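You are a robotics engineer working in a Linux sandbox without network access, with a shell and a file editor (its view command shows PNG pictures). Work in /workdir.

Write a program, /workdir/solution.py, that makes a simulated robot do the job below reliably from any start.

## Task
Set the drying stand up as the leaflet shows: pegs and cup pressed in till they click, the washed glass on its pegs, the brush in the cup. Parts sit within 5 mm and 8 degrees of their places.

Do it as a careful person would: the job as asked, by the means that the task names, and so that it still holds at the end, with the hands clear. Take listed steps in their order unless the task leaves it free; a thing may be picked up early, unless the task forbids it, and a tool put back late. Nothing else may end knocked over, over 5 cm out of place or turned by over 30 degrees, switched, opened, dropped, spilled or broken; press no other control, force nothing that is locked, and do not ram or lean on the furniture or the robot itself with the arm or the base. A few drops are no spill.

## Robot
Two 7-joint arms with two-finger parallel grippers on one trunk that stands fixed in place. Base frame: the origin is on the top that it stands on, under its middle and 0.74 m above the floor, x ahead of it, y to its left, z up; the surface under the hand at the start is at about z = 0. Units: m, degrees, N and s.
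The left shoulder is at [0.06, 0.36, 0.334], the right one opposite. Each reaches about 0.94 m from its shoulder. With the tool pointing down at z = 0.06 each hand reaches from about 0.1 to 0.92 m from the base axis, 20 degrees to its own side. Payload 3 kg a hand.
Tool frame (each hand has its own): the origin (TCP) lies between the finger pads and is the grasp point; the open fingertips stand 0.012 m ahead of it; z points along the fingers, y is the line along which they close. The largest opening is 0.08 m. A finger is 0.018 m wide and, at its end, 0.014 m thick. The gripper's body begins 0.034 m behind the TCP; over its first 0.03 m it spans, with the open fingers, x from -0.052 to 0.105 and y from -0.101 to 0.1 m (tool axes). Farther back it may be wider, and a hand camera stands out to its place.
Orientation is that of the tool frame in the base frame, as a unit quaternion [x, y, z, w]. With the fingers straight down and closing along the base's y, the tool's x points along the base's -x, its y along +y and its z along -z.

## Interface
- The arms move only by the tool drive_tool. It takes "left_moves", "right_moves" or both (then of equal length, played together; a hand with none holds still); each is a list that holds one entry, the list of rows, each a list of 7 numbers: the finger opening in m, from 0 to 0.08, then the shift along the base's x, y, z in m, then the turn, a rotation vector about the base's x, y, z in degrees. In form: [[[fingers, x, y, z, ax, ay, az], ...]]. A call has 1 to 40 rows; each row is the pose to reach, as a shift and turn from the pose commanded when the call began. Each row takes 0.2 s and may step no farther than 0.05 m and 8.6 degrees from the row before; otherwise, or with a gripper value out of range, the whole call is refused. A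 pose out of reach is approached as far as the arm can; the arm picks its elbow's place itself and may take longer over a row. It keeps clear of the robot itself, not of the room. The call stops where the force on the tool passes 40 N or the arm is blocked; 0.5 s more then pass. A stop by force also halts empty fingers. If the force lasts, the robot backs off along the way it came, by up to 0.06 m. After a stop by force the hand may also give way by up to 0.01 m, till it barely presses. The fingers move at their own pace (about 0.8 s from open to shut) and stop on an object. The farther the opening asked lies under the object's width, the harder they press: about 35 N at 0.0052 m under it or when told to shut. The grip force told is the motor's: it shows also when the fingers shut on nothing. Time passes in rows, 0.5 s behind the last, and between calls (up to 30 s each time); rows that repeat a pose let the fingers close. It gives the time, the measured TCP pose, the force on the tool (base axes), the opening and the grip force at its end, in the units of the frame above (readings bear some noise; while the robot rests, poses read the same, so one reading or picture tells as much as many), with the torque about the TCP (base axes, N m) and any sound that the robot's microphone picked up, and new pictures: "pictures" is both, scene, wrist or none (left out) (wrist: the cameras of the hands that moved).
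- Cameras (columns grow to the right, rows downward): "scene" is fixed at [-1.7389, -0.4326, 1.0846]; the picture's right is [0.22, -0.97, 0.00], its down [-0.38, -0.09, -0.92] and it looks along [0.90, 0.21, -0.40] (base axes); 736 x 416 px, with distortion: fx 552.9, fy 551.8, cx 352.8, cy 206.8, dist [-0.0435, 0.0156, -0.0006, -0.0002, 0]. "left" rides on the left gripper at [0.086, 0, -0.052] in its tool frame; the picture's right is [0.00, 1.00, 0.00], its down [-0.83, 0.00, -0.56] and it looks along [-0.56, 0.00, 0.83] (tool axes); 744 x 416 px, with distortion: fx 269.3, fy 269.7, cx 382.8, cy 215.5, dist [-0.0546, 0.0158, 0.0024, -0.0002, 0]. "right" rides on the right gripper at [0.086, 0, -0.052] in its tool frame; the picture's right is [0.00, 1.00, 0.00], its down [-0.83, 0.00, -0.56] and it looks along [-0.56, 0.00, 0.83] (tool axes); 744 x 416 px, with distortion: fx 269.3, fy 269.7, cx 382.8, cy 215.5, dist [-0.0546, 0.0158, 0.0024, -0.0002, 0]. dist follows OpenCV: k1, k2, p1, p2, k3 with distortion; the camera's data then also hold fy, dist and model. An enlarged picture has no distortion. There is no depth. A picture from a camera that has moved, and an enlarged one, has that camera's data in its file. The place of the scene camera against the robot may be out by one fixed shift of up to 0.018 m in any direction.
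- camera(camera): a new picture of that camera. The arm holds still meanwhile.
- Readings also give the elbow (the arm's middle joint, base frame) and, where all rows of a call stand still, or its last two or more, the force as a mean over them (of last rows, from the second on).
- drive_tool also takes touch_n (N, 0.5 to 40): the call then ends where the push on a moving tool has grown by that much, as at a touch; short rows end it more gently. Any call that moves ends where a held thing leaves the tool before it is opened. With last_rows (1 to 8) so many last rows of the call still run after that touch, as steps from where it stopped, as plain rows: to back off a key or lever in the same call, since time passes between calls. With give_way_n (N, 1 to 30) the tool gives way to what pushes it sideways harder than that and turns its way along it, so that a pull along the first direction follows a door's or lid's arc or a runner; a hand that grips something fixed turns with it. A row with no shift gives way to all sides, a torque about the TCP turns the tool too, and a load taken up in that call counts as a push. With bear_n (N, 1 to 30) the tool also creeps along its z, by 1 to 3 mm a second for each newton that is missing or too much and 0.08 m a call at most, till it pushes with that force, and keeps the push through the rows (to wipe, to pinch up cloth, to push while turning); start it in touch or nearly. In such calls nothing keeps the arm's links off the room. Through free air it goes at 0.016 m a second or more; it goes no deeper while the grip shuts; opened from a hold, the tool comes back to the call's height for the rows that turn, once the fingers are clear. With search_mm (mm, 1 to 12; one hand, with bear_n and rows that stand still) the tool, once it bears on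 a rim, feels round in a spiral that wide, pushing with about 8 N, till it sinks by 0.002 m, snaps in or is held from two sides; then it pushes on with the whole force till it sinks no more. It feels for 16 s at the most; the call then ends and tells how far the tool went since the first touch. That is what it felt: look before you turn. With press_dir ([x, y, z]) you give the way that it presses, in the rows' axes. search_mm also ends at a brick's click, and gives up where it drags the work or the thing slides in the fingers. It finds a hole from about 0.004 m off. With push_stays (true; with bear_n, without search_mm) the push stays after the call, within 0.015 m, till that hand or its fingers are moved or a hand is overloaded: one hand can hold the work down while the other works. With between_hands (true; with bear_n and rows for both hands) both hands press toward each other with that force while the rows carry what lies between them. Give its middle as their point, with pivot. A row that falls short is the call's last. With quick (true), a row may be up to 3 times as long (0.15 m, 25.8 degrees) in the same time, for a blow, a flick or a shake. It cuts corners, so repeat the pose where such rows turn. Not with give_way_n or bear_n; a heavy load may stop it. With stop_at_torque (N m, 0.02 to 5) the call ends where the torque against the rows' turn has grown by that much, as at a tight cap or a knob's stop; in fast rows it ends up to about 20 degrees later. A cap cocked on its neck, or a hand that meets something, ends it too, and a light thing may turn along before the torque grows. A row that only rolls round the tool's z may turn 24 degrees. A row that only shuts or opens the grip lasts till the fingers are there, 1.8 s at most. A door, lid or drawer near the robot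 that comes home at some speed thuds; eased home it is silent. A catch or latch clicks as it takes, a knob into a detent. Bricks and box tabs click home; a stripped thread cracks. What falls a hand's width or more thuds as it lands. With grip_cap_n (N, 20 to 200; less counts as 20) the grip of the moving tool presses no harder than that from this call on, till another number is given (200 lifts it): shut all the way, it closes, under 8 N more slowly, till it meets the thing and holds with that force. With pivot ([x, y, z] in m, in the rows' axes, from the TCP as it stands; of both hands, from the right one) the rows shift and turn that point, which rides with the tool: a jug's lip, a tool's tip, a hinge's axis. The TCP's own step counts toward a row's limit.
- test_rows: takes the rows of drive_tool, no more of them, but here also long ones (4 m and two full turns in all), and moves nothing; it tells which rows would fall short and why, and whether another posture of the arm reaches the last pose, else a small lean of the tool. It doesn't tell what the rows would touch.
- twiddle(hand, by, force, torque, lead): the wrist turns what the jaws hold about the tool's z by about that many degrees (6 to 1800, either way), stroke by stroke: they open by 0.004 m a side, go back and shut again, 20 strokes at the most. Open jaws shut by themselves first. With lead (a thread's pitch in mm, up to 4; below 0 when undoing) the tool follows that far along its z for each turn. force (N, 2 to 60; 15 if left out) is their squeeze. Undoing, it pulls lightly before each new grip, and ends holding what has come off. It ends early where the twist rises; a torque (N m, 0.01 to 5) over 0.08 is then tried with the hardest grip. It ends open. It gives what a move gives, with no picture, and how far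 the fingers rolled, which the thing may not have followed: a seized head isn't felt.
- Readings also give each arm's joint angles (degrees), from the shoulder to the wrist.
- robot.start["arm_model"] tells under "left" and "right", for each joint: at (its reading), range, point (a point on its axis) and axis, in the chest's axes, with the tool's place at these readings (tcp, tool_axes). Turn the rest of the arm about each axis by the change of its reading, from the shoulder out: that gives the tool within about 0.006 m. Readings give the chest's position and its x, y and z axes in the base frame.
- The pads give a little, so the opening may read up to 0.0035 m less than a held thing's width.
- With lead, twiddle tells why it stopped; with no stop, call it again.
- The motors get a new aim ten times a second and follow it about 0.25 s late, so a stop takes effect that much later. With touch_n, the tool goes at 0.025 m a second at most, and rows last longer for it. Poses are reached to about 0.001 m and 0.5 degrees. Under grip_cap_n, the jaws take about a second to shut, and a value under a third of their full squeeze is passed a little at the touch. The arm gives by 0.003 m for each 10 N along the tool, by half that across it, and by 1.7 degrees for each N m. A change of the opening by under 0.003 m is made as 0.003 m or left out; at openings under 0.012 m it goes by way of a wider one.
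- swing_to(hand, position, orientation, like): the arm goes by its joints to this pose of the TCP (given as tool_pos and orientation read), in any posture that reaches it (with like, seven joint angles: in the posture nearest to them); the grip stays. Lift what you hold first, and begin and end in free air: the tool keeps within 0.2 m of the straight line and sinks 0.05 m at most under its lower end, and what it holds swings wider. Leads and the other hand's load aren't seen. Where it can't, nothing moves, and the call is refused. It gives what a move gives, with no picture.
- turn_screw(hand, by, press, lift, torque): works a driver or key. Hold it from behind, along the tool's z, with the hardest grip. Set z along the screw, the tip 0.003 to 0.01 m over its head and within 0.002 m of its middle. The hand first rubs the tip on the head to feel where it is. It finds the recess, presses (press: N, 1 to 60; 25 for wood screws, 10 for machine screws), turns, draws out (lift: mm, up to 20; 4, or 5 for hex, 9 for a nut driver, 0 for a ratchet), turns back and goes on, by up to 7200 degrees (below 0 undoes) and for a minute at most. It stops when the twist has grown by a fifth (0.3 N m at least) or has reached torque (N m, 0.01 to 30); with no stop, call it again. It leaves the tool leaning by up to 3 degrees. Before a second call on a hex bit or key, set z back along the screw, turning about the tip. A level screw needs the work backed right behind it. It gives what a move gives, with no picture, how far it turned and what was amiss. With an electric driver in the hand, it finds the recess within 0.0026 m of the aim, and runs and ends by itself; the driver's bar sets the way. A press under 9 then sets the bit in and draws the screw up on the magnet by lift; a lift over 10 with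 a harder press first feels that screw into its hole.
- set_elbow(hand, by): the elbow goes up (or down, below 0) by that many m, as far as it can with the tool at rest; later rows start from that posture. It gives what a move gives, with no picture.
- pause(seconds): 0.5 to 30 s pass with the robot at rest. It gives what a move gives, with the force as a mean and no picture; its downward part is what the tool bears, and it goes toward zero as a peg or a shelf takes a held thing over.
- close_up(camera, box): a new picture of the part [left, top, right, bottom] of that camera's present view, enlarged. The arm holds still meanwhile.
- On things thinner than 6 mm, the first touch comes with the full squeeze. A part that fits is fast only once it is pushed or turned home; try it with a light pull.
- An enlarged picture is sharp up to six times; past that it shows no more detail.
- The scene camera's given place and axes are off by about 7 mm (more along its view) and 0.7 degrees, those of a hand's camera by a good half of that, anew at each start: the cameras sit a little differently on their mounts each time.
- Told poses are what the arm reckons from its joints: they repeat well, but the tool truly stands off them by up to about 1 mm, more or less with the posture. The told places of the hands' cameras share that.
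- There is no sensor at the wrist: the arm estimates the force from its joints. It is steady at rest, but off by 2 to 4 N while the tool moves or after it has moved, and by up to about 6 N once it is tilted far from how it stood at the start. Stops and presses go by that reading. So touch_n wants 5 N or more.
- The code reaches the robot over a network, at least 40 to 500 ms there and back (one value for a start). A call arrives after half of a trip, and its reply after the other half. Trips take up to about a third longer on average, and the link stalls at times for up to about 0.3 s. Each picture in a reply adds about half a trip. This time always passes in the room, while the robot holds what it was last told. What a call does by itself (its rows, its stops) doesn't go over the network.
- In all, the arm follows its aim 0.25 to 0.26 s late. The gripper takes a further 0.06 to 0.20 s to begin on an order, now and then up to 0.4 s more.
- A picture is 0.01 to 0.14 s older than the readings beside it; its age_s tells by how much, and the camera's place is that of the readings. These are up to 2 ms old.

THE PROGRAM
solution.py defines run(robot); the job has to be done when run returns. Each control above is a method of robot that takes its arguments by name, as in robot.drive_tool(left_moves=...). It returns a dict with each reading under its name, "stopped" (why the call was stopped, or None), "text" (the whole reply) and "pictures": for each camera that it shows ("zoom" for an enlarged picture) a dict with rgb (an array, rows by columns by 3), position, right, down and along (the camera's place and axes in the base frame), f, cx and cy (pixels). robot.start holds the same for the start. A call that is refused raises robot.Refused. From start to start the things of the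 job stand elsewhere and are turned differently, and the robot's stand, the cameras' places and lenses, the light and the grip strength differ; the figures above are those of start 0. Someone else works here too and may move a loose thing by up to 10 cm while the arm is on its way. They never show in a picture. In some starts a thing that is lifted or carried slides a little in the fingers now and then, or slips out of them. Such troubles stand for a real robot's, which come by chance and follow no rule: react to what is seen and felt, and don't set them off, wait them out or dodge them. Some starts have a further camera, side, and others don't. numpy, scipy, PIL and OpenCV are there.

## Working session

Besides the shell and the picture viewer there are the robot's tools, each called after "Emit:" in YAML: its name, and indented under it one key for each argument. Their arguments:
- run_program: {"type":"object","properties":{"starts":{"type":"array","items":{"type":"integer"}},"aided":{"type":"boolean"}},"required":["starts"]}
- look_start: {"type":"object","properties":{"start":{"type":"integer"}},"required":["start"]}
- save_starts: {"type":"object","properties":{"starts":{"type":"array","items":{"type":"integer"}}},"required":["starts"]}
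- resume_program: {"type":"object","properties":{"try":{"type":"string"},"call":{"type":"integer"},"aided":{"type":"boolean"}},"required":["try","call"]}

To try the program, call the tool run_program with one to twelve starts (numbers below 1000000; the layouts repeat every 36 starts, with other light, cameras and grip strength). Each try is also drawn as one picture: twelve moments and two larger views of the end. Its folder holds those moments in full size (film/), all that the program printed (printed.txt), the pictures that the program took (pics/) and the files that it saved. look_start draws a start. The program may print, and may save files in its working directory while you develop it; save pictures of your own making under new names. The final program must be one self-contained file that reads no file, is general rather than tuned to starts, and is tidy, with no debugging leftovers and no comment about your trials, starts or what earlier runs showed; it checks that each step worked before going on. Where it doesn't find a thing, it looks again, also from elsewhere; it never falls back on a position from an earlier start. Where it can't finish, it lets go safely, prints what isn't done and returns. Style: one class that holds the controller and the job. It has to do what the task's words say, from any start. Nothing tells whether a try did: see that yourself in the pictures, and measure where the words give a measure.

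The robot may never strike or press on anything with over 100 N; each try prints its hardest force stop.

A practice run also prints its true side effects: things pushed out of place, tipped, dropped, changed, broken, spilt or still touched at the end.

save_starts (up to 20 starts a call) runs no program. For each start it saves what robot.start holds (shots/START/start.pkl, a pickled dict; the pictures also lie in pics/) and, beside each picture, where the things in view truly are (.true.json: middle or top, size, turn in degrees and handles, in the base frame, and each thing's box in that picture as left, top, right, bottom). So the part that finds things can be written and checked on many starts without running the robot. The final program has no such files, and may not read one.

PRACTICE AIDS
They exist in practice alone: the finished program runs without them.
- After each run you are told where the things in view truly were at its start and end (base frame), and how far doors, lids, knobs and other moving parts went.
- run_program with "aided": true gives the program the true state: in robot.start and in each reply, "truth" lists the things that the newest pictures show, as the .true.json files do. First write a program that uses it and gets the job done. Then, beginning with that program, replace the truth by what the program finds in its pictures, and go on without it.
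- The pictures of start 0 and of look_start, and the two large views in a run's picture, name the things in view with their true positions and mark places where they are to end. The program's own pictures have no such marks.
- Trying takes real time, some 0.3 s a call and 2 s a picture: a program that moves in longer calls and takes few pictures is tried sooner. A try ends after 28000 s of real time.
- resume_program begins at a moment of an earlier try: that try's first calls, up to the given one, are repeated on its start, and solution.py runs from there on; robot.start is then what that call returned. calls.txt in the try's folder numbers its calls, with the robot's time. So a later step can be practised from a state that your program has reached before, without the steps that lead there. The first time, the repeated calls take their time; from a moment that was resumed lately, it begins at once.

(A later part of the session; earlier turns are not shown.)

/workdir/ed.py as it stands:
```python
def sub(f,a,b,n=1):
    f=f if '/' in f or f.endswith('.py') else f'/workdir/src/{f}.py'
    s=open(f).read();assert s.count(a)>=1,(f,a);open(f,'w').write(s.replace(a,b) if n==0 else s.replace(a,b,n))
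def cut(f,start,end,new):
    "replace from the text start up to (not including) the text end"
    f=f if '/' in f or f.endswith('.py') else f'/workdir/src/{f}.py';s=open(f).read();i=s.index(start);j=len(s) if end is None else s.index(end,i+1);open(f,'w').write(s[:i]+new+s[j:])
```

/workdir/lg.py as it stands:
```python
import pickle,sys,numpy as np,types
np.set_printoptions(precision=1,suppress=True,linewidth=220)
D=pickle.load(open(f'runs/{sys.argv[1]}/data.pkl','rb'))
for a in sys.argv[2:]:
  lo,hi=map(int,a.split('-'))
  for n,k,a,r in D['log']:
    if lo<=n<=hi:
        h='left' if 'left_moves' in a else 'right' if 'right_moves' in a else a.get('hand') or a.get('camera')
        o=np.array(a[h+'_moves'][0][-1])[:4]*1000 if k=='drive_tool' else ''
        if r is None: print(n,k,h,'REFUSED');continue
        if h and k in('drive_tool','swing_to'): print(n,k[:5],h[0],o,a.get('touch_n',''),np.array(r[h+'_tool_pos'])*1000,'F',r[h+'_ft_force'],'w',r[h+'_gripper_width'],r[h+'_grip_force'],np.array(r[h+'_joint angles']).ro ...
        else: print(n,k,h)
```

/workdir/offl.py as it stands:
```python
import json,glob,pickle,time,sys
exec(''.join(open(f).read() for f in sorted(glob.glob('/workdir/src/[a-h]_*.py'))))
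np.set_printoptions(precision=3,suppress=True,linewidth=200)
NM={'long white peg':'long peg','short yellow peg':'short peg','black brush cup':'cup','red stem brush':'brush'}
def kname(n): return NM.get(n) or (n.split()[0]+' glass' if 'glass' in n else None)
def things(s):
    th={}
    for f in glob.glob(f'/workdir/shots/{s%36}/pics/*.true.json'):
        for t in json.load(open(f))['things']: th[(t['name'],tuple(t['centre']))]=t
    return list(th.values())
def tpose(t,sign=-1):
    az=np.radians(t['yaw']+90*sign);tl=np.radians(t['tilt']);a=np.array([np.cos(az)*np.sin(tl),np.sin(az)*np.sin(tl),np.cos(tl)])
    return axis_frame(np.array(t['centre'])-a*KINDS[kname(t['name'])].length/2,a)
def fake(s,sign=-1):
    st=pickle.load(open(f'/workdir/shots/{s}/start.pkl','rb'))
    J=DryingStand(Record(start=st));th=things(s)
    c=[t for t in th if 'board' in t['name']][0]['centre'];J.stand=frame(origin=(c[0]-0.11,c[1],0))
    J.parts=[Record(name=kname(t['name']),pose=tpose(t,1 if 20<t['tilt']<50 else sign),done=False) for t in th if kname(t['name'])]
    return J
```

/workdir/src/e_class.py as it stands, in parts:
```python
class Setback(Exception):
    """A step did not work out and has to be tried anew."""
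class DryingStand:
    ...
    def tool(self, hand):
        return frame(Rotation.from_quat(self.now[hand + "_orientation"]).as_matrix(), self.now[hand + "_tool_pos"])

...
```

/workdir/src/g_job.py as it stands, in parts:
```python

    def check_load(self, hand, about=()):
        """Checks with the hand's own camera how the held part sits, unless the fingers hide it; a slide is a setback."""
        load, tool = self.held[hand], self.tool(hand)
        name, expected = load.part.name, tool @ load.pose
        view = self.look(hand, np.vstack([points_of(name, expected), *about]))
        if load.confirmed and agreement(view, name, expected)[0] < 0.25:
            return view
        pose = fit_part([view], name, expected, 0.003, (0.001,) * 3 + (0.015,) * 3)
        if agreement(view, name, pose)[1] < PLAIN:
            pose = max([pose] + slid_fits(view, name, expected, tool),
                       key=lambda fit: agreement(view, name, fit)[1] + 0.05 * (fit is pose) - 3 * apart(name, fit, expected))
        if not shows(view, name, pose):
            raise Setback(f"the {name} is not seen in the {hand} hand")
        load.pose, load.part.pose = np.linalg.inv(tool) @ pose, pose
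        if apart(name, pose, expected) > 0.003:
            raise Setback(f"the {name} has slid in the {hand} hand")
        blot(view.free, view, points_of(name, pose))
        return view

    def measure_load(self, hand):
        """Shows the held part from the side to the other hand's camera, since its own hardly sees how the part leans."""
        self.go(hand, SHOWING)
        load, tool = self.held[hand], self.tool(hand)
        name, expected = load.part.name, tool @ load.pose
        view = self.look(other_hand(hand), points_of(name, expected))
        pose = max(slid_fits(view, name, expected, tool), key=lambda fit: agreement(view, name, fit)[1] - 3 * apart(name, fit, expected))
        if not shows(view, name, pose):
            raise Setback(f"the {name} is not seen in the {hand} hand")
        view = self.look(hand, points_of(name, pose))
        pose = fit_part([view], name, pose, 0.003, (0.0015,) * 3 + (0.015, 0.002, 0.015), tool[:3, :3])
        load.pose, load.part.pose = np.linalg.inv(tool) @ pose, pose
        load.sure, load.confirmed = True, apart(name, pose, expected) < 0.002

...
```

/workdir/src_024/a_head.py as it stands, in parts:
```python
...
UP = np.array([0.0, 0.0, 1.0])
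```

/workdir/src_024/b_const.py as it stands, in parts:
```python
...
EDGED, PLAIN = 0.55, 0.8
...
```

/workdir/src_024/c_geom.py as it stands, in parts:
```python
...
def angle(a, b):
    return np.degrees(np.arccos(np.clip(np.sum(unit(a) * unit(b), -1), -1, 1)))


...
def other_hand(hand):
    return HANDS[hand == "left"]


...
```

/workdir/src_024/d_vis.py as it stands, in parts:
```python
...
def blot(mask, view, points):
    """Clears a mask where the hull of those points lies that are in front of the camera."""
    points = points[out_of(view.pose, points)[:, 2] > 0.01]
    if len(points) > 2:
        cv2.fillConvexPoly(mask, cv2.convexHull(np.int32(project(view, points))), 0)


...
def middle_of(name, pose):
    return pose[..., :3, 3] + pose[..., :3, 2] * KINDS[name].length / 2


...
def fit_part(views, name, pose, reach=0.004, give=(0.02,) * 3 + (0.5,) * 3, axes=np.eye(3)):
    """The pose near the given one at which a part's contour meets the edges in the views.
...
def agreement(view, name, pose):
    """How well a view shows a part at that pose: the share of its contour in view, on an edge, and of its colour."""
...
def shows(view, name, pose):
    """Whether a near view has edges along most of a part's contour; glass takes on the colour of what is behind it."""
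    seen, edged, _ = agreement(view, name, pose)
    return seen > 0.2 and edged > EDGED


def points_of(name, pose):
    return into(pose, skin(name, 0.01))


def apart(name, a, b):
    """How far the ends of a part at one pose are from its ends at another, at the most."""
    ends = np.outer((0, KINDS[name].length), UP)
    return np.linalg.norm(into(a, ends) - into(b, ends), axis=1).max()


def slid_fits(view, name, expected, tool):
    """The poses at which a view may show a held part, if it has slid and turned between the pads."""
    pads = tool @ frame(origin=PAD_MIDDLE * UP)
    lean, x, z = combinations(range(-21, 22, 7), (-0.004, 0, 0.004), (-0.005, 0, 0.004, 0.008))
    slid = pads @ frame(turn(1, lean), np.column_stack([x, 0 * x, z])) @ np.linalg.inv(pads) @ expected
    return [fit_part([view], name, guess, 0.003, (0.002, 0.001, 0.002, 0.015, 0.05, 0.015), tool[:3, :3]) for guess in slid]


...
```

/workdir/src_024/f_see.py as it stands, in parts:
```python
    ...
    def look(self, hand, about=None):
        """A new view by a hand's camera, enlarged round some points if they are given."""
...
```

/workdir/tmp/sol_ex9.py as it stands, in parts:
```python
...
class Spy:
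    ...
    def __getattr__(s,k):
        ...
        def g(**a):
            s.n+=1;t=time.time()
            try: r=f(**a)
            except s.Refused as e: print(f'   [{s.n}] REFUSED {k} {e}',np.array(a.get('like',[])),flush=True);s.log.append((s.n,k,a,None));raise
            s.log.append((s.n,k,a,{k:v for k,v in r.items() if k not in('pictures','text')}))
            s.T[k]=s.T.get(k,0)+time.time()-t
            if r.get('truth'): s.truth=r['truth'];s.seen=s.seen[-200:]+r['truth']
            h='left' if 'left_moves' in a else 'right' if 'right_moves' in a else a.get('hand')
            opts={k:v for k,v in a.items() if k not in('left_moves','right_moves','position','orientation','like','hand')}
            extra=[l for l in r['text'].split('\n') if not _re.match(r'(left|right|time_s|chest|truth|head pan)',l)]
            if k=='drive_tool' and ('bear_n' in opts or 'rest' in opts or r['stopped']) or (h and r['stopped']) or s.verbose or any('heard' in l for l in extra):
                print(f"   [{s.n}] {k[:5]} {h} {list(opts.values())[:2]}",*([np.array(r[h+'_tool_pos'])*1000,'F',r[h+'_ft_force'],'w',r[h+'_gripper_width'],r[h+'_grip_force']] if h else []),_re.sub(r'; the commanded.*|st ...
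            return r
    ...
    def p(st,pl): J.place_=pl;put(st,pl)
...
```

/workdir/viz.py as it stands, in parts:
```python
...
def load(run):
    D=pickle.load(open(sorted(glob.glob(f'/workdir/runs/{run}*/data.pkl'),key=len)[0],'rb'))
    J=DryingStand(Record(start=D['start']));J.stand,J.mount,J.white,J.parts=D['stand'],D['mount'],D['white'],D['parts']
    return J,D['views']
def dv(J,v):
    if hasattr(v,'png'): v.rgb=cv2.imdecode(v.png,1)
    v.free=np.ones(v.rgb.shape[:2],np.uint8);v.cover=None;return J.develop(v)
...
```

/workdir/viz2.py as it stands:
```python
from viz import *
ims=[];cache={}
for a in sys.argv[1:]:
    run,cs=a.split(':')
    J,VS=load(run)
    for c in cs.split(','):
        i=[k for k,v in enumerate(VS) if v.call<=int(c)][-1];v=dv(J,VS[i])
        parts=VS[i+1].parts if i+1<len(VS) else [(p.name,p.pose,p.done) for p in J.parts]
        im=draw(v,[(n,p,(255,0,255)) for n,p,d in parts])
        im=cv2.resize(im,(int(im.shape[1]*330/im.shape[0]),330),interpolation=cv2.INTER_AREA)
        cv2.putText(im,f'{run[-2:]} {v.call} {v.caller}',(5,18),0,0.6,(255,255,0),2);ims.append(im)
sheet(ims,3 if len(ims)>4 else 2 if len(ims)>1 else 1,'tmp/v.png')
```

```bash
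cd /workdir && cat > t_sl.py <<'E'
from viz import *
import os
NM={'long white peg':'long peg','short yellow peg':'short peg','black brush cup':'cup','red stem brush':'brush'}
def kname(n): return NM.get(n) or (n.split()[0]+' glass' if 'glass' in n else None)
rows=[]
for run in sys.argv[2:]:
    J,VS=load(run)
    for v in VS:
        if v.caller!='check_load' or not v.held[v.hand]: continue
        name,lp,w=v.held[v.hand];tool=v.bodies[v.hand][1];exp=tool@lp
        ts=[t for t in v.truth or [] if kname(t['name'])==name]
        if not ts: continue
        V=dv(J,v)
        def er(p):
            m=middle_of(name,p);t=min(ts,key=lambda t:np.linalg.norm(m-t['centre']))
            return np.linalg.norm(m-t['centre'])*1000,abs(angle(p[:3,2],UP)-t['tilt'])
        p0=fit_part([V],name,exp,0.003,(0.001,)*3+(0.015,)*3);a0=agreement(V,name,p0)
        r=dict(run=run,call=v.call,name=name,e0=a0[1],seen=a0[0],ap0=apart(name,p0,exp),erx=er(exp),er0=er(p0),
               endon=min(a:=angle(exp[:3,2],middle_of(name,exp)-V.pose[:3,3]),180-a))
        if a0[1]<PLAIN:
            p1=max(slid_fits(V,name,exp,tool),key=lambda f:agreement(V,name,f)[1]-3*apart(name,f,exp))
            r.update(e1=agreement(V,name,p1)[1],ap1=apart(name,p1,exp),er1=er(p1))
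        rows.append(r);v.rgb=v.tone=v.cue=v.free=v.ground=None
pickle.dump(rows,open(sys.argv[1],'wb'))
E
R=$(ls runs | grep -E "^0(2[1-3]|26|27)_"); A=$(echo "$R" | awk 'NR%2==1'); B=$(echo "$R" | awk 'NR%2==0'); export OPENBLAS_NUM_THREADS=1; (python t_sl.py tmp/sl_a.pkl $A &  python t_sl.py tmp/sl_b.pkl $B; wait) 2>&1 | tail -5
cat > t_sl2.py <<'E'
import pickle,numpy as np
R=pickle.load(open('tmp/sl_a.pkl','rb'))+pickle.load(open('tmp/sl_b.pkl','rb'));print(len(R),sum('e1' in r for r in R))
f=lambda e:f'{e[0]:.1f}/{e[1]:.0f}'
for r in sorted(R,key=lambda r:r['endon']):
    al='e1' in r and r['e1']-3*r['ap1']>r['e0']+0.05-3*r['ap0'] and r['ap1']>0.003
    if al or r['e0']<0.55 or r['erx'][0]>2.5 or r['erx'][1]>3.5:
        print(r['run'][:3]+r['run'][9:],r['call'],r['name'][:7],f"on{r['endon']:.0f} s{r['seen']:.2f} e0 {r['e0']:.2f} x {f(r['erx'])} 0:{f(r['er0'])}",f"e1 {r['e1']:.2f} ap {r['ap1']*1000:.0f} {f(r['er1'])}" if 'e1' in r else '','ALARM'*int(al))
E
python t_sl2.py
```

```text
980 77
0215 180 short p on1 s0.00 e0 0.00 x 2.7/0 0:2.7/0 e1 0.98 ap 1 2.4/0 
02316 231 short p on2 s0.00 e0 0.00 x 0.9/0 0:0.9/0 e1 0.98 ap 9 1.5/14 ALARM
02616 188 short p on2 s0.00 e0 0.00 x 0.9/1 0:1.2/1 e1 0.84 ap 7 6.0/5 ALARM
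02316 203 short p on2 s0.00 e0 0.00 x 0.9/1 0:0.9/1 e1 0.98 ap 6 1.8/6 ALARM
02316 217 short p on2 s0.00 e0 0.00 x 0.3/0 0:0.6/0 e1 0.97 ap 1 0.9/0 
02616 203 short p on2 s0.00 e0 0.00 x 0.7/0 0:0.9/1 e1 0.98 ap 1 1.0/1 
02318 206 short p on3 s0.14 e0 0.08 x 2.0/3 0:2.1/3 e1 0.98 ap 5 1.2/4 ALARM
02625 45 long pe on3 s0.58 e0 0.87 x 2.7/3 0:2.7/3  
02733 220 short p on5 s0.19 e0 0.48 x 0.8/0 0:0.8/0 e1 0.92 ap 6 3.3/7 ALARM
02731 193 short p on6 s0.63 e0 0.15 x 2.5/2 0:2.4/2 e1 0.96 ap 8 3.0/16 ALARM
0224 296 blue gl on11 s0.56 e0 0.92 x 2.5/1 0:1.6/1  
0218 195 short p on14 s0.69 e0 0.72 x 1.2/3 0:1.0/3 e1 0.96 ap 8 0.5/6 ALARM
0218 68 long pe on14 s0.66 e0 0.76 x 2.2/2 0:2.1/2 e1 0.84 ap 9 2.3/3 ALARM
02733 322 orange  on14 s0.47 e0 0.56 x 1.2/0 0:1.2/0 e1 0.92 ap 13 8.9/11 ALARM
02733 310 orange  on16 s0.44 e0 0.66 x 1.5/2 0:1.4/2 e1 0.86 ap 5 1.7/5 ALARM
02213 129 cup on20 s0.53 e0 0.70 x 2.1/2 0:2.0/2 e1 0.97 ap 11 7.4/12 ALARM
02733 378 orange  on25 s0.48 e0 0.79 x 1.0/2 0:0.8/2 e1 0.87 ap 5 2.2/9 ALARM
0216 42 long pe on26 s0.68 e0 0.64 x 1.5/1 0:1.4/1 e1 0.79 ap 31 12.9/20 ALARM
0218 198 short p on27 s0.60 e0 0.94 x 1.8/8 0:1.4/8  
02735 230 short p on28 s0.58 e0 0.31 x 1.8/1 0:1.6/1 e1 0.91 ap 2 0.6/1 
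02733 372 orange  on29 s0.52 e0 0.67 x 0.6/3 0:0.5/3 e1 0.87 ap 9 3.0/11 ALARM
02733 366 orange  on29 s0.49 e0 0.79 x 1.5/0 0:0.7/0 e1 0.87 ap 4 2.0/5 ALARM
02733 360 orange  on29 s0.51 e0 0.49 x 3.0/2 0:2.7/2 e1 0.89 ap 13 3.8/11 ALARM
02731 80 long pe on30 s0.76 e0 0.62 x 3.1/3 0:2.6/3 e1 0.72 ap 8 1.1/1 ALARM
02111 326 purple  on30 s0.47 e0 0.53 x 2.3/1 0:2.3/1 e1 0.90 ap 2 1.0/1 
02113 188 short p on32 s0.63 e0 0.18 x 4.3/1 0:4.3/1 e1 0.96 ap 5 0.6/0 ALARM
0216 248 blue gl on35 s0.59 e0 0.27 x 6.0/0 0:5.9/0 e1 0.91 ap 6 0.4/0 ALARM
02734 327 purple  on37 s0.52 e0 0.66 x 1.6/0 0:1.6/0 e1 0.95 ap 4 2.7/2 ALARM
02113 305 purple  on37 s0.49 e0 0.59 x 2.3/21 0:2.4/21 e1 0.96 ap 9 4.4/7 ALARM
02731 278 brush on38 s0.76 e0 0.67 x 7.2/0 0:7.1/0 e1 0.93 ap 7 3.0/1 ALARM
02731 267 brush on40 s0.73 e0 0.59 x 18.7/1 0:18.7/1 e1 0.64 ap 8 10.7/1 
02731 269 brush on40 s0.73 e0 0.63 x 18.5/0 0:18.4/0 e1 0.71 ap 9 10.0/1 ALARM
02319 243 blue gl on43 s0.73 e0 0.81 x 2.9/0 0:2.6/0  
02317 74 long pe on45 s0.52 e0 0.48 x 2.8/0 0:3.0/0 e1 0.93 ap 2 1.8/0 
02319 308 purple  on49 s0.52 e0 0.72 x 0.7/0 0:1.0/0 e1 0.95 ap 7 5.4/7 ALARM
02113 308 purple  on50 s0.52 e0 0.94 x 4.2/8 0:4.3/8  
02113 310 purple  on50 s0.52 e0 0.96 x 4.5/9 0:4.8/9  
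02318 305 orange  on50 s0.57 e0 0.79 x 1.5/1 0:1.5/1 e1 0.88 ap 5 4.6/1 ALARM
02319 279 orange  on52 s0.54 e0 0.64 x 1.1/0 0:1.3/0 e1 0.87 ap 3 2.0/0 ALARM
0218 212 short p on53 s0.48 e0 0.46 x 1.7/8 0:1.6/8 e1 0.97 ap 5 1.6/1 ALARM
02733 75 long pe on75 s0.71 e0 0.37 x 5.4/1 0:5.6/1 e1 0.87 ap 6 1.2/1 ALARM
0224 48 long pe on76 s0.71 e0 0.79 x 2.7/0 0:2.3/0 e1 0.84 ap 2 1.5/0 
02316 73 long pe on90 s0.78 e0 0.79 x 1.6/2 0:1.4/2 e1 0.86 ap 3 1.3/1 ALARM
```

```bash
cd /workdir && awk '/===== brush/,/===== orange/' runs/027_start31/log.txt | sed -E 's/; the commanded.*//' | cut -c1-200; python lg.py 027_start31 262-272 | cut -c1-150; python viz2.py 027_start31:267,269,270,275,276,278
```

```text
[256] step ===== brush 1 cpu 140 real 1183
[256] take left  final=True w=0.014 h=0.110 lean=0 skew=0 cost=0.3 open=0.030 shift=[ 0. -0. 65.] at [ 275.1 -187.4   10.9]
[259] close_on left e0.79 err [ 0.4  0.3 -0.5] tilt 0.1/0
[263] put left cost 0.2
[267]   check_load left e0.59 err [  0.5  -0.1 -18.7] tilt 0.4/1 foot [ -0.1  -0.6 108.7] axis [  0.    0.4 -57.3]
[267]   sight [ 0.3 -0.3  0.1] axis [-0.2  0.4]
[270]  SETBACK the brush has slid in the left hand
[275]   measure_load left e0.66 err [-0.3  0.8 -6.8] tilt 80.0/80 foot [ -1.6  -1.4 120.6] axis [  0.1   0.7 -57.3] confirmed False
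[275] put left cost 0.2
[278]  SETBACK the brush has slid in the left hand
[283]   measure_load left e0.88 err [0.  0.5 1.3] tilt 80.1/80 foot [ -1.9  -1.3 128.3] axis [  0.1   0.8 -57.3] confirmed False
[283] put left cost 0.2
[286]   check_load left e0.89 err [0.5 0.3 0.7] tilt 0.1/0 foot [ -2.   -0.9 128.4] axis [  0.3   0.8 -57.3]
[286]   sight [ 0.4 -0.   0.1] axis [-0.3  0.3]
[288]   check_load left e0.87 err [0.  0.2 1.3] tilt 0.6/0 foot [ -1.5  -1.2 128.4] axis [  0.3   0.8 -57.3]
   [290] drive left [5] [388.    3.8 163.2] F [-0.2, 0.2, -1.7] w 0.0109 36.8 
[293]   sits True e0.89 apart 2.0 err [ 0.2  1.  -0.3] tilt 0.8/0
[293] step ===== orange glass 3 cpu 155 real 1317
262 drive l [0. 0. 0. 0.]  [ 275.2 -187.9  119.8] F [-0.6, 1.6, 0.0] w 0.0115 36.8 [ 41  28  28 118 -21  39 -52] 
263 drive l [ 0.   0.2  0.1 66.2]  [ 275.  -187.6  186.9] F [-0.8, 0.0, -2.0] w 0.0109 37.0 [ 37  21  32 118 -15  46 -56] 
264 swing l   [ 275.7 -187.6  236. ] F [-1.2, 1.4, -1.0] w 0.0109 36.4 [ 36  16  34 116 -11  52 -59] 
265 swing l   [388.7   2.3 268.7] F [-0.6, 0.4, 0.0] w 0.0109 36.9 [ 22  -6  25 136   4  50 -60] 
266 swing l   [389.2   2.5 218.9] F [-0.9, 0.8, -1.0] w 0.0109 36.7 [ 22  -1  26 138   1  43 -58] 
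267 close_up left
268 drive l [  0.   -0.7   0.7 -28.1] 7 [388.1   2.9 190.7] F [0.1, 0.5, -1.5] w 0.0109 36.7 [ 22   2  26 140  -1  38 -57] 
269 close_up left
270 drive l [ 0.   0.   0.  28.1] 20 [387.8   3.2 218.5] F [0.1, 0.9, -2.0] w 0.0109 37.5 [ 22  -2  26 139   1  42 -58] 
271 pause None
272 swing l   [388.3   3.5 267.9] F [0.7, 0.3, -0.2] w 0.0109 36.4 [ 22  -7  25 136   4  50 -61] 
```

View /workdir/tmp/v.png

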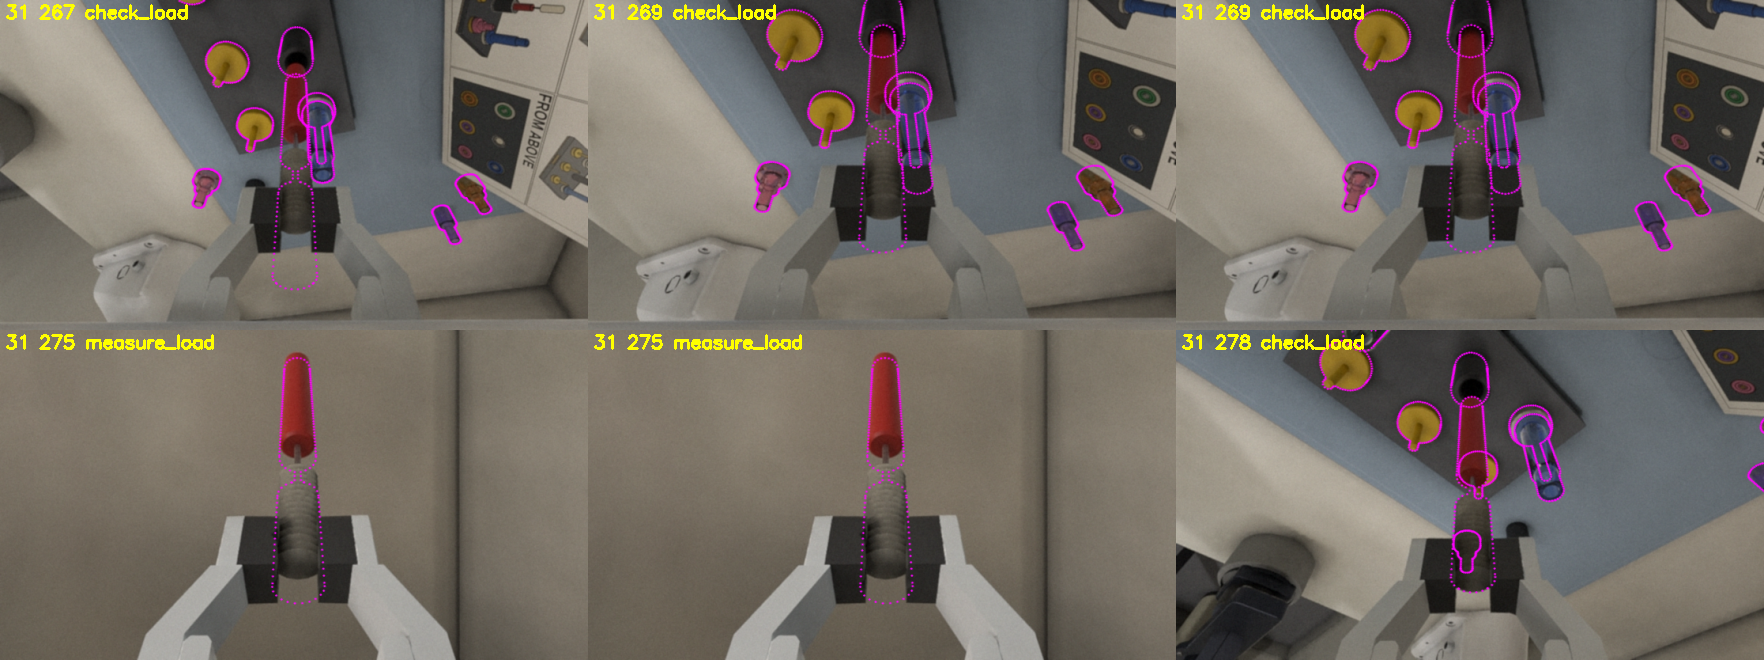

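```bash
cd /workdir && cat > tmp/e3.py <<'E'
from ed import *
sub('d_vis','(-0.005, 0, 0.004, 0.008))','(-0.005, 0, 0.004, 0.008, 0.014, 0.02))')
cut('g_job','    def check_load(','    def measure_load(','''    def check_load(self, hand, about=()):
        """Checks with the hand's own camera how the held part sits; a slide is a setback.

        A part that is seen end on shows too little to overrule what a view from the side has confirmed.
        """
        load, tool = self.held[hand], self.tool(hand)
        name, expected = load.part.name, tool @ load.pose
        view = self.look(hand, np.vstack([points_of(name, expected), *about]))
        load.part.pose = expected
        if load.confirmed and not 35 < angle(expected[:3, 2], middle_of(name, expected) - view.pose[:3, 3]) < 145:
            return view
        pose = fit_part([view], name, expected, 0.003, (0.001,) * 3 + (0.015,) * 3)
        if agreement(view, name, pose)[1] < PLAIN:
            pose = max([pose] + slid_fits(view, name, expected, tool),
                       key=lambda fit: agreement(view, name, fit)[1] + 0.05 * (fit is pose) - 3 * apart(name, fit, expected))
        if not shows(view, name, pose) or apart(name, pose, expected) > 0.003:
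            raise Setback(f"the {name} seems to have slid in the {hand} hand")
        load.pose, load.part.pose = np.linalg.inv(tool) @ pose, pose
        blot(view.free, view, points_of(name, pose))
        return view

''')
E
PYTHONPATH=. python tmp/e3.py; cat offl.py | head; cat > t_ml.py <<'E'
from viz import *
NM={'long white peg':'long peg','short yellow peg':'short peg','black brush cup':'cup','red stem brush':'brush'}
def kname(n): return NM.get(n) or (n.split()[0]+' glass' if 'glass' in n else None)
for run in sys.argv[1:]:
    J,VS=load(run);prev=None
    for i,v in enumerate(VS):
        o=other_hand(v.hand)
        if v.caller=='measure_load' and v.held[o]:
            name,lp,w=v.held[o];tool=v.bodies[o][1]
            p=next((u for u in VS[i-1::-1] if u.caller!='measure_load'),None)
            if p.caller=='check_load' and p.held[o]: lp=p.held[o][1]
            exp=tool@lp;ts=[t for t in v.truth or [] if kname(t['name'])==name]
            if not ts: continue
            V=dv(J,v)
            def er(p):
                m=middle_of(name,p);t=min(ts,key=lambda t:np.linalg.norm(m-t['centre']))
                return f"{np.linalg.norm(m-t['centre'])*1000:.1f}/{abs(angle(p[:3,2],UP)-t['tilt']):.0f}"
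            t=time.process_time()
            p1=max(slid_fits(V,name,exp,tool),key=lambda f:agreement(V,name,f)[1]-3*apart(name,f,exp))
            print(run[:3]+run[9:],v.call,name[:7],'x',er(exp),'->',er(p1),f"e{agreement(V,name,p1)[1]:.2f} ap {apart(name,p1,exp)*1000:.1f} t{time.process_time()-t:.0f}")
            v.rgb=v.tone=v.cue=v.free=v.ground=None
E
export OPENBLAS_NUM_THREADS=1; python t_ml.py $(ls runs | grep -E "^0(2[23]|26|27)_")
```

```text
import json,glob,pickle,time,sys
exec(''.join(open(f).read() for f in sorted(glob.glob('/workdir/src/[a-h]_*.py'))))
np.set_printoptions(precision=3,suppress=True,linewidth=200)
NM={'long white peg':'long peg','short yellow peg':'short peg','black brush cup':'cup','red stem brush':'brush'}
def kname(n): return NM.get(n) or (n.split()[0]+' glass' if 'glass' in n else None)
def things(s):
    th={}
    for f in glob.glob(f'/workdir/shots/{s%36}/pics/*.true.json'):
        for t in json.load(open(f))['things']: th[(t['name'],tuple(t['centre']))]=t
    return list(th.values())
02213 54 long pe x 1.0/1 -> 1.0/1 e0.82 ap 0.7 t3
02213 68 long pe x 1.0/1 -> 1.3/0 e0.87 ap 0.6 t2
02213 90 long pe x 1.5/1 -> 0.6/1 e0.86 ap 1.3 t2
02213 104 long pe x 1.6/0 -> 1.1/0 e0.87 ap 0.6 t2
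02213 126 cup x 1.3/0 -> 0.9/0 e0.88 ap 0.6 t2
02213 132 cup x 2.1/0 -> 0.9/0 e0.89 ap 2.7 t2
02213 146 cup x 1.1/0 -> 0.8/0 e0.89 ap 0.6 t2
02213 168 short p x 1.4/0 -> 1.8/1 e0.85 ap 1.3 t3
02213 192 short p x 1.4/0 -> 0.8/0 e0.84 ap 1.0 t2
02213 209 short p x 2.2/0 -> 1.2/0 e0.89 ap 1.4 t3
02213 230 short p x 1.3/0 -> 1.2/0 e0.89 ap 0.8 t2
02213 244 short p x 1.8/0 -> 0.7/0 e0.91 ap 1.1 t2
02213 269 green g x 0.9/0 -> 0.1/0 e0.83 ap 1.0 t2
02213 288 blue gl x 2.6/0 -> 1.2/0 e0.83 ap 2.0 t2
02213 310 brush x 0.9/0 -> 1.1/0 e0.89 ap 0.8 t2
02213 335 orange  x 0.8/1 -> 0.2/1 e0.72 ap 0.9 t2
02213 357 purple  x 1.2/0 -> 1.2/0 e0.77 ap 0.8 t2
02213 381 pink gl x 1.8/0 -> 1.4/0 e0.81 ap 0.7 t2
0222 41 long pe x 2.3/0 -> 2.4/0 e0.83 ap 0.8 t3
0222 55 long pe x 0.5/0 -> 1.2/0 e0.82 ap 1.1 t3
0222 77 long pe x 1.6/1 -> 1.6/1 e0.84 ap 0.7 t2
0222 91 long pe x 1.7/0 -> 1.7/0 e0.84 ap 1.1 t2
0222 113 cup x 1.5/1 -> 1.3/1 e0.85 ap 0.3 t2
0222 128 cup x 1.0/0 -> 1.2/1 e0.91 ap 1.2 t2
0222 154 short p x 1.3/1 -> 1.4/0 e0.87 ap 1.2 t2
0222 169 short p x 0.8/0 -> 1.2/0 e0.90 ap 1.1 t2
0222 193 short p x 1.8/1 -> 1.8/1 e0.82 ap 1.1 t2
0222 207 short p x 1.6/0 -> 1.7/0 e0.89 ap 1.6 t2
0222 228 short p x 0.7/1 -> 1.1/1 e0.89 ap 0.8 t2
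0222 243 short p x 1.7/0 -> 1.0/0 e0.88 ap 1.7 t2
0222 266 green g x 2.0/0 -> 1.7/0 e0.81 ap 1.4 t2
0222 286 blue gl x 2.0/0 -> 1.2/1 e0.79 ap 1.1 t2
0222 306 brush x 2.2/0 -> 2.1/0 e0.90 ap 0.8 t3
0222 328 orange  x 1.1/0 -> 0.7/0 e0.73 ap 1.0 t3
0222 350 purple  x 1.7/0 -> 1.5/1 e0.68 ap 4.2 t3
0222 367 purple  x 1.3/0 -> 1.2/0 e0.71 ap 0.7 t2
0222 389 pink gl x 2.3/1 -> 1.9/0 e0.69 ap 1.1 t2
02224 48 long pe x 0.6/0 -> 0.8/0 e0.92 ap 0.8 t4
02224 63 long pe x 0.3/0 -> 0.5/0 e0.84 ap 0.8 t4
02224 85 long pe x 0.5/0 -> 0.2/0 e0.90 ap 0.7 t2
02224 99 long pe x 0.9/0 -> 0.8/0 e0.84 ap 0.4 t2
02224 122 cup x 0.6/0 -> 0.2/0 e0.90 ap 0.8 t2
02224 139 cup x 0.4/0 -> 0.4/0 e0.84 ap 0.6 t3
02224 162 short p x 0.8/0 -> 0.6/0 e0.88 ap 0.9 t2
02224 187 short p x 1.6/1 -> 0.8/1 e0.87 ap 0.9 t3
02224 201 short p x 1.0/0 -> 0.7/1 e0.90 ap 0.4 t2
02224 224 short p x 0.7/0 -> 0.5/0 e0.88 ap 0.6 t3
02224 238 short p x 1.5/0 -> 1.2/0 e0.91 ap 0.9 t2
02224 262 green g x 1.0/0 -> 0.6/0 e0.82 ap 1.0 t3
02224 282 blue gl x 0.9/1 -> 0.9/1 e0.81 ap 1.2 t3
02224 303 brush x 1.0/0 -> 0.9/1 e0.89 ap 0.7 t3
02224 327 orange  x 1.9/1 -> 0.6/0 e0.80 ap 4.1 t3
02224 341 orange  x 0.4/0 -> 0.1/0 e0.78 ap 0.5 t3
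02224 362 purple  x 0.6/0 -> 0.3/0 e0.83 ap 0.7 t2
02224 386 pink gl x 0.6/0 -> 0.4/0 e0.85 ap 0.4 t3
02224 401 pink gl x 0.4/1 -> 0.4/1 e0.84 ap 0.5 t3
0224 45 long pe x 2.2/0 -> 2.0/1 e0.92 ap 1.7 t2
0224 61 long pe x 2.6/0 -> 2.0/0 e0.86 ap 0.9 t2
0224 82 long pe x 1.5/1 -> 0.3/1 e0.92 ap 1.6 t2
0224 99 long pe x 1.9/0 -> 1.1/0 e0.85 ap 0.9 t3
0224 133 cup x 3.4/1 -> 1.5/0 e0.86 ap 3.6 t3
0224 147 cup x 1.2/1 -> 0.9/1 e0.89 ap 0.5 t2
0224 169 short p x 1.0/1 -> 1.1/0 e0.88 ap 0.7 t2
0224 183 short p x 1.5/0 -> 1.0/0 e0.91 ap 1.3 t2
0224 205 short p x 1.3/0 -> 1.2/0 e0.87 ap 0.6 t3
0224 222 short p x 1.8/0 -> 1.7/0 e0.91 ap 0.5 t3
0224 243 short p x 1.1/1 -> 0.8/0 e0.91 ap 1.5 t3
0224 268 green g x 1.7/0 -> 1.4/0 e0.87 ap 0.6 t3
0224 290 blue gl x 1.0/0 -> 0.8/0 e0.83 ap 0.3 t4
0224 313 brush x 2.4/1 -> 1.7/1 e0.82 ap 1.3 t3
0224 360 orange  x 2.2/0 -> 1.7/0 e0.78 ap 1.8 t3
0224 381 purple  x 1.8/1 -> 2.0/1 e0.87 ap 0.5 t2
0224 404 pink gl x 1.0/1 -> 1.1/1 e0.79 ap 0.5 t2
02316 76 long pe x 1.6/0 -> 0.7/1 e0.80 ap 2.3 t2
02316 196 short p x 1.3/0 -> 1.4/0 e0.86 ap 1.2 t3
02316 210 short p x 0.2/0 -> 0.7/0 e0.85 ap 0.9 t3
02316 224 short p x 0.2/0 -> 0.9/1 e0.85 ap 1.1 t3
02316 238 short p x 1.7/0 -> 1.5/0 e0.87 ap 0.6 t2
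02317 319 blue gl x 0.2/0 -> 2.2/1 e0.84 ap 2.1 t3
02318 211 short p x 2.5/0 -> 0.7/0 e0.83 ap 3.5 t3
02318 222 short p x 1.6/0 -> 1.7/0 e0.83 ap 0.8 t3
02318 309 orange  x 2.6/1 -> 0.5/1 e0.67 ap 2.3 t3
02319 283 orange  x 1.8/1 -> 1.3/0 e0.79 ap 2.7 t2
02319 312 purple  x 0.8/0 -> 1.3/0 e0.75 ap 1.2 t3
02323 272 green g x 0.6/0 -> 0.5/0 e0.81 ap 0.9 t3
02616 195 short p x 1.3/1 -> 0.8/1 e0.87 ap 1.5 t3
02625 52 long pe x 2.5/1 -> 1.0/1 e0.83 ap 4.7 t2
02731 83 long pe x 3.7/0 -> 1.0/0 e0.86 ap 6.1 t4
02731 197 short p x 3.5/1 -> 0.2/1 e0.83 ap 4.3 t3
02731 274 brush x 18.7/0 -> 1.3/0 e0.68 ap 19.2 t3
02731 282 brush x 6.4/0 -> 1.3/0 e0.69 ap 7.5 t3
02733 78 long pe x 5.7/1 -> 1.3/1 e0.91 ap 6.5 t3
02733 213 short p x 0.4/0 -> 0.9/0 e0.85 ap 1.0 t3
02733 316 orange  x 4.6/0 -> 1.1/0 e0.79 ap 5.1 t2
02733 328 orange  x 1.4/0 -> 1.6/0 e0.77 ap 1.0 t2
02733 331 orange  x 1.1/0 -> 1.5/0 e0.79 ap 0.8 t2
02733 334 orange  x 1.1/0 -> 1.5/0 e0.80 ap 0.8 t2
02733 363 orange  x 2.4/1 -> 1.4/0 e0.79 ap 4.0 t3
02733 369 orange  x 1.1/0 -> 0.9/0 e0.80 ap 0.7 t3
02733 375 orange  x 0.6/0 -> 1.1/0 e0.80 ap 2.2 t3
02733 381 orange  x 2.2/1 -> 0.5/0 e0.74 ap 2.7 t3
02734 331 purple  x 1.4/0 -> 1.1/0 e0.87 ap 1.2 t3
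```

```bash
cd /workdir && awk '/===== blue/,/===== brush/' runs/027_start53/log.txt | sed -E 's/; the commanded.*//' | cut -c1-230 | head -40; python lg.py 027_start53 262-312 | grep -v REFUSED | cut -c1-130 | head -40
```

```text
[261] step ===== blue glass 2 cpu 124 real 1121
[261] take left  final=True w=0.018 h=0.081 lean=0 skew=0 cost=4.7 open=0.034 shift=[ 0. -0. 65.] at [ 230.5 -333.    11.1]
   [265] REFUSED swing_to it found no way there; nothing moved [ 55.4  43.5  26.7  85.3 -21.7  56.4 -62.1]
   [267] REFUSED swing_to it found no way there; nothing moved [ 55.4  43.5  26.7  85.3 -21.7  56.4 -62.1]
   [269] REFUSED swing_to it found no way there; nothing moved [ 55.4  43.5  26.7  85.3 -21.7  56.4 -62.1]
   [272] REFUSED swing_to it found no way there; nothing moved [ 55.4  43.5  26.7  85.3 -21.7  56.4 -62.1]
   [273] REFUSED swing_to it found no way there; nothing moved [ 44.7  49.6  44.2  83.5 -35.7  64.2 -56. ]
   [274] REFUSED swing_to it found no way there; nothing moved [ 39.4  52.6  53.   82.6 -42.6  68.1 -52.9]
[275]  SETBACK the left arm does not follow its route
[276] take left  final=True w=0.018 h=0.081 lean=0 skew=0 cost=5.0 open=0.034 shift=[ 0.  0. 65.] at [ 230.5 -333.    11.1]
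   [279] REFUSED swing_to it found no way there; nothing moved [ 58.6  42.4  22.4  85.5 -18.1  55.7 -94. ]
   [282] REFUSED swing_to it found no way there; nothing moved [ 58.6  42.4  22.4  85.5 -18.1  55.7 -94. ]
   [283] REFUSED swing_to it found no way there; nothing moved [ 46.4  48.6  41.7  83.9 -33.6  63.5 -86.9]
   [284] REFUSED swing_to it found no way there; nothing moved [ 40.4  51.6  51.3  83.2 -41.4  67.4 -83.3]
[285]  SETBACK the left arm does not follow its route
[286] take left  final=True w=0.022 h=0.060 lean=0 skew=0 cost=6.0 open=0.038 shift=[ 0.  0. 65.] at [ 230.5 -333.    11.1]
   [289] REFUSED swing_to it found no way there; nothing moved [ 59.3  44.1  21.3  85.7 -18.3  53.7 -93.9]
   [292] REFUSED swing_to it found no way there; nothing moved [ 59.3  44.1  21.3  85.7 -18.3  53.7 -93.9]
   [293] REFUSED swing_to it found no way there; nothing moved [ 46.8  48.9  41.9  82.8 -32.9  64.1 -87.3]
   [294] REFUSED swing_to it found no way there; nothing moved [ 40.6  51.2  52.1  81.3 -40.2  69.4 -83.9]
[295]  SETBACK the left arm does not follow its route
[296] take right  final=True w=0.022 h=0.059 lean=45 skew=0 cost=6.5 open=0.038 shift=[ 15.2 -15.2  61.4] at [ 230.5 -333.    11.1]
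[301] close_on right e0.81 err [-0.5 -0.2  0. ] tilt 0.0/0
[305] put right cost 2.7
[307]   check_load right e0.93 err [0.3 0.  0.5] tilt 0.4/0 foot [-39.8  -0.4  44.2] axis [ 40.4  -0.2 -40.7]
[307]   sight [-1.1  0.8 -0. ] axis [0.7 0.2]
[309]   check_load right e0.96 err [ 0.1 -0.4  0.1] tilt 0.5/0 foot [-39.6   0.2  44.4] axis [ 40.3  -0.5 -40.7]
   [311] drive right [5] [ 390.5 -169.4  100.3] F [3.2, 0.4, 1.9] w 0.0212 17.9 
[314]   sits True e0.95 apart 1.0 err [-0.5 -0.3  0. ] tilt 0.3/0
[314] step ===== brush 1 cpu 134 real 1233
262 drive l [34.  0.  0.  0.]  [476.9 360.1 510.5] F [0.9, -1.9, -1.8] w 0.0342 0.1 [  0 -25   0 118   0  87   0] 
263 swing r   [ 477.  -360.6  510.9] F [-0.4, -2.1, -1.5] w 0.0317 0.0 [ -2 -25   1 118   0  87  -1] 
264 swing l   [535.5  -8.7 366.3] F [0.3, 1.0, 0.7] w 0.0342 0.0 [ 28  10  13 101 -11  72 -31] 
266 swing l   [ 423.3 -200.4  263.6] F [0.1, 0.1, 0.3] w 0.0342 0.0 [ 42  27  19  93 -17  65 -46] 
268 swing l   [ 335.5 -276.3  210.4] F [0.7, -0.6, 0.9] w 0.0342 0.1 [ 48  35  24  89 -20  61 -54] 
270 drive l [  34.  -105.   -56.7  -53.3]  [ 230.2 -333.2  156.9] F [-0.7, -2.2, 1.0] w 0.0342 0.1 [ 34  61  61  83 -55  69 -48] 
271 swing l   [ 231.3 -332.9  206.8] F [-1.0, -2.5, 0.3] w 0.0342 0.1 [ 34  56  62  82 -50  72 -50] 
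275 drive l [ 34.  -13.8   1.7 -27. ]  [ 217.4 -331.1  179.3] F [-0.2, -1.4, 1.3] w 0.0342 0.0 [ 32  65  70  81 -60  78 -47] 
276 pause None
277 drive l [34.  0.  0.  0.]  [ 217.5 -331.2  179.7] F [-0.1, -1.5, 1.3] w 0.0342 0.0 [ 32  65  70  81 -60  78 -47] 
278 swing l   [ 231.  -333.6  257.3] F [-0.1, -3.1, 0.9] w 0.0342 0.1 [ 58  36  24  81 -15  66 -96] 
280 drive l [  34.    -0.5    0.6 -100.2]  [ 230.  -332.3  157.1] F [-1.5, -2.2, 0.1] w 0.0342 0.0 [ 34  60  60  83 -54  68 -78] 
281 swing l   [ 229.1 -331.9  207. ] F [-0.3, -0.9, -1.5] w 0.0342 0.1 [ 34  55  61  82 -49  71 -80] 
285 drive l [ 34.  -13.8   2.4 -30. ]  [ 216.3 -329.7  176.9] F [0.4, -1.6, 0.6] w 0.0342 0.1 [ 32  67  72  81 -62  79 -76] 
286 pause None
287 drive l [38.  0.  0.  0.]  [ 216.4 -329.6  177. ] F [0.6, -1.3, 0.3] w 0.0382 0.0 [ 32  67  72  81 -62  79 -76] 
288 swing l   [ 230.3 -332.9  286.5] F [-0.7, -1.5, 0.6] w 0.0382 0.1 [ 58  34  24  79 -14  70 -96] 
290 drive l [  38.     0.2   -0.1 -150.4]  [ 231.2 -333.4  135.4] F [-0.9, 0.4, 0.6] w 0.0382 0.0 [ 36  60  56  83 -52  66 -78] 
291 swing l   [ 232.5 -333.9  236.2] F [-2.1, -2.4, 0.0] w 0.0382 0.0 [ 34  54  62  80 -48  75 -81] 
295 drive l [ 38.  -18.    0.2 -41.6]  [ 213.5 -333.2  195. ] F [0.1, -1.6, 1.8] w 0.0382 0.0 [ 34  61  66  80 -54  76 -78] 
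296 pause None
297 drive r [38.  0.  0.  0.]  [ 477.2 -360.3  510.4] F [-1.1, -1.9, -1.4] w 0.0378 0.0 [ -2 -25   1 118   1  87   0] 
298 swing l   [508.4 -21.6 316.7] F [-0.5, -2.4, 0.6] w 0.0382 0.0 [ 17  18  33  99 -27  81 -39] 
299 swing l   [477.7 359.1 510.4] F [1.4, 0.0, 0.0] w 0.0382 0.1 [ -2 -25   2 118   0  87   0] 
300 swing r   [ 246.7 -349.6  131.4] F [-2.3, -0.6, 0.4] w 0.0378 0.1 [ 33 -19 -54 170   7  62  26] 
301 camera right
302 drive r [38.   0.4 -0.2  0.1]  [ 247.1 -349.8  131.6] F [-2.3, -0.6, 0.3] w 0.0378 0.1 [ 33 -19 -54 170   7  62  25] 
303 drive r [ 38.  -15.2  15.1 -61.5] 7 [ 232.7 -334.9   70.4] F [-4.1, -1.6, -1.5] w 0.0378 0.0 [ 46   4 -55 169  34  54   3] 
304 drive r [0. 0. 0. 0.]  [ 232.8 -334.9   70.5] F [-4.1, -1.7, -1.2] w 0.0212 17.5 [ 46   4 -55 169  34  54   3] 
305 drive r [  0.   14.3 -14.9  61. ]  [ 247.  -349.4  131. ] F [-1.4, 0.0, -3.2] w 0.0212 17.0 [ 35 -20 -57 170   5  62  27] 
306 swing r   [ 390.8 -171.3  204.3] F [1.3, -2.5, 0.5] w 0.0212 17.6 [ 21  11   9 125  -1  90   1] 
307 close_up right
308 drive r [  0.    0.4   1.3 -27.9] 7 [ 391.7 -170.7  176.4] F [1.6, -2.5, 2.0] w 0.0212 17.8 [ 21  14   9 126  -2  86   2] 
309 close_up right
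310 drive r [ 0.  -0.2  0.6 -2. ] 7 [ 391.1 -170.2  174.5] F [1.2, -1.8, 2.3] w 0.0212 17.7 [ 21  14   9 126  -2  86   2] 
311 drive r [  0.   -0.6  -0.1 -78.1] 5 [ 390.5 -169.4  100.3] F [3.2, 0.4, 1.9] w 0.0212 17.9 [ 19  23  11 126  -4  76   3] stopp
312 drive r [38.  0.  0.  0.]  [ 390.5 -169.5  100.2] F [3.2, 0.3, 1.3] w 0.0382 0.1 [ 19  23  11 126  -4  76   3] 
```

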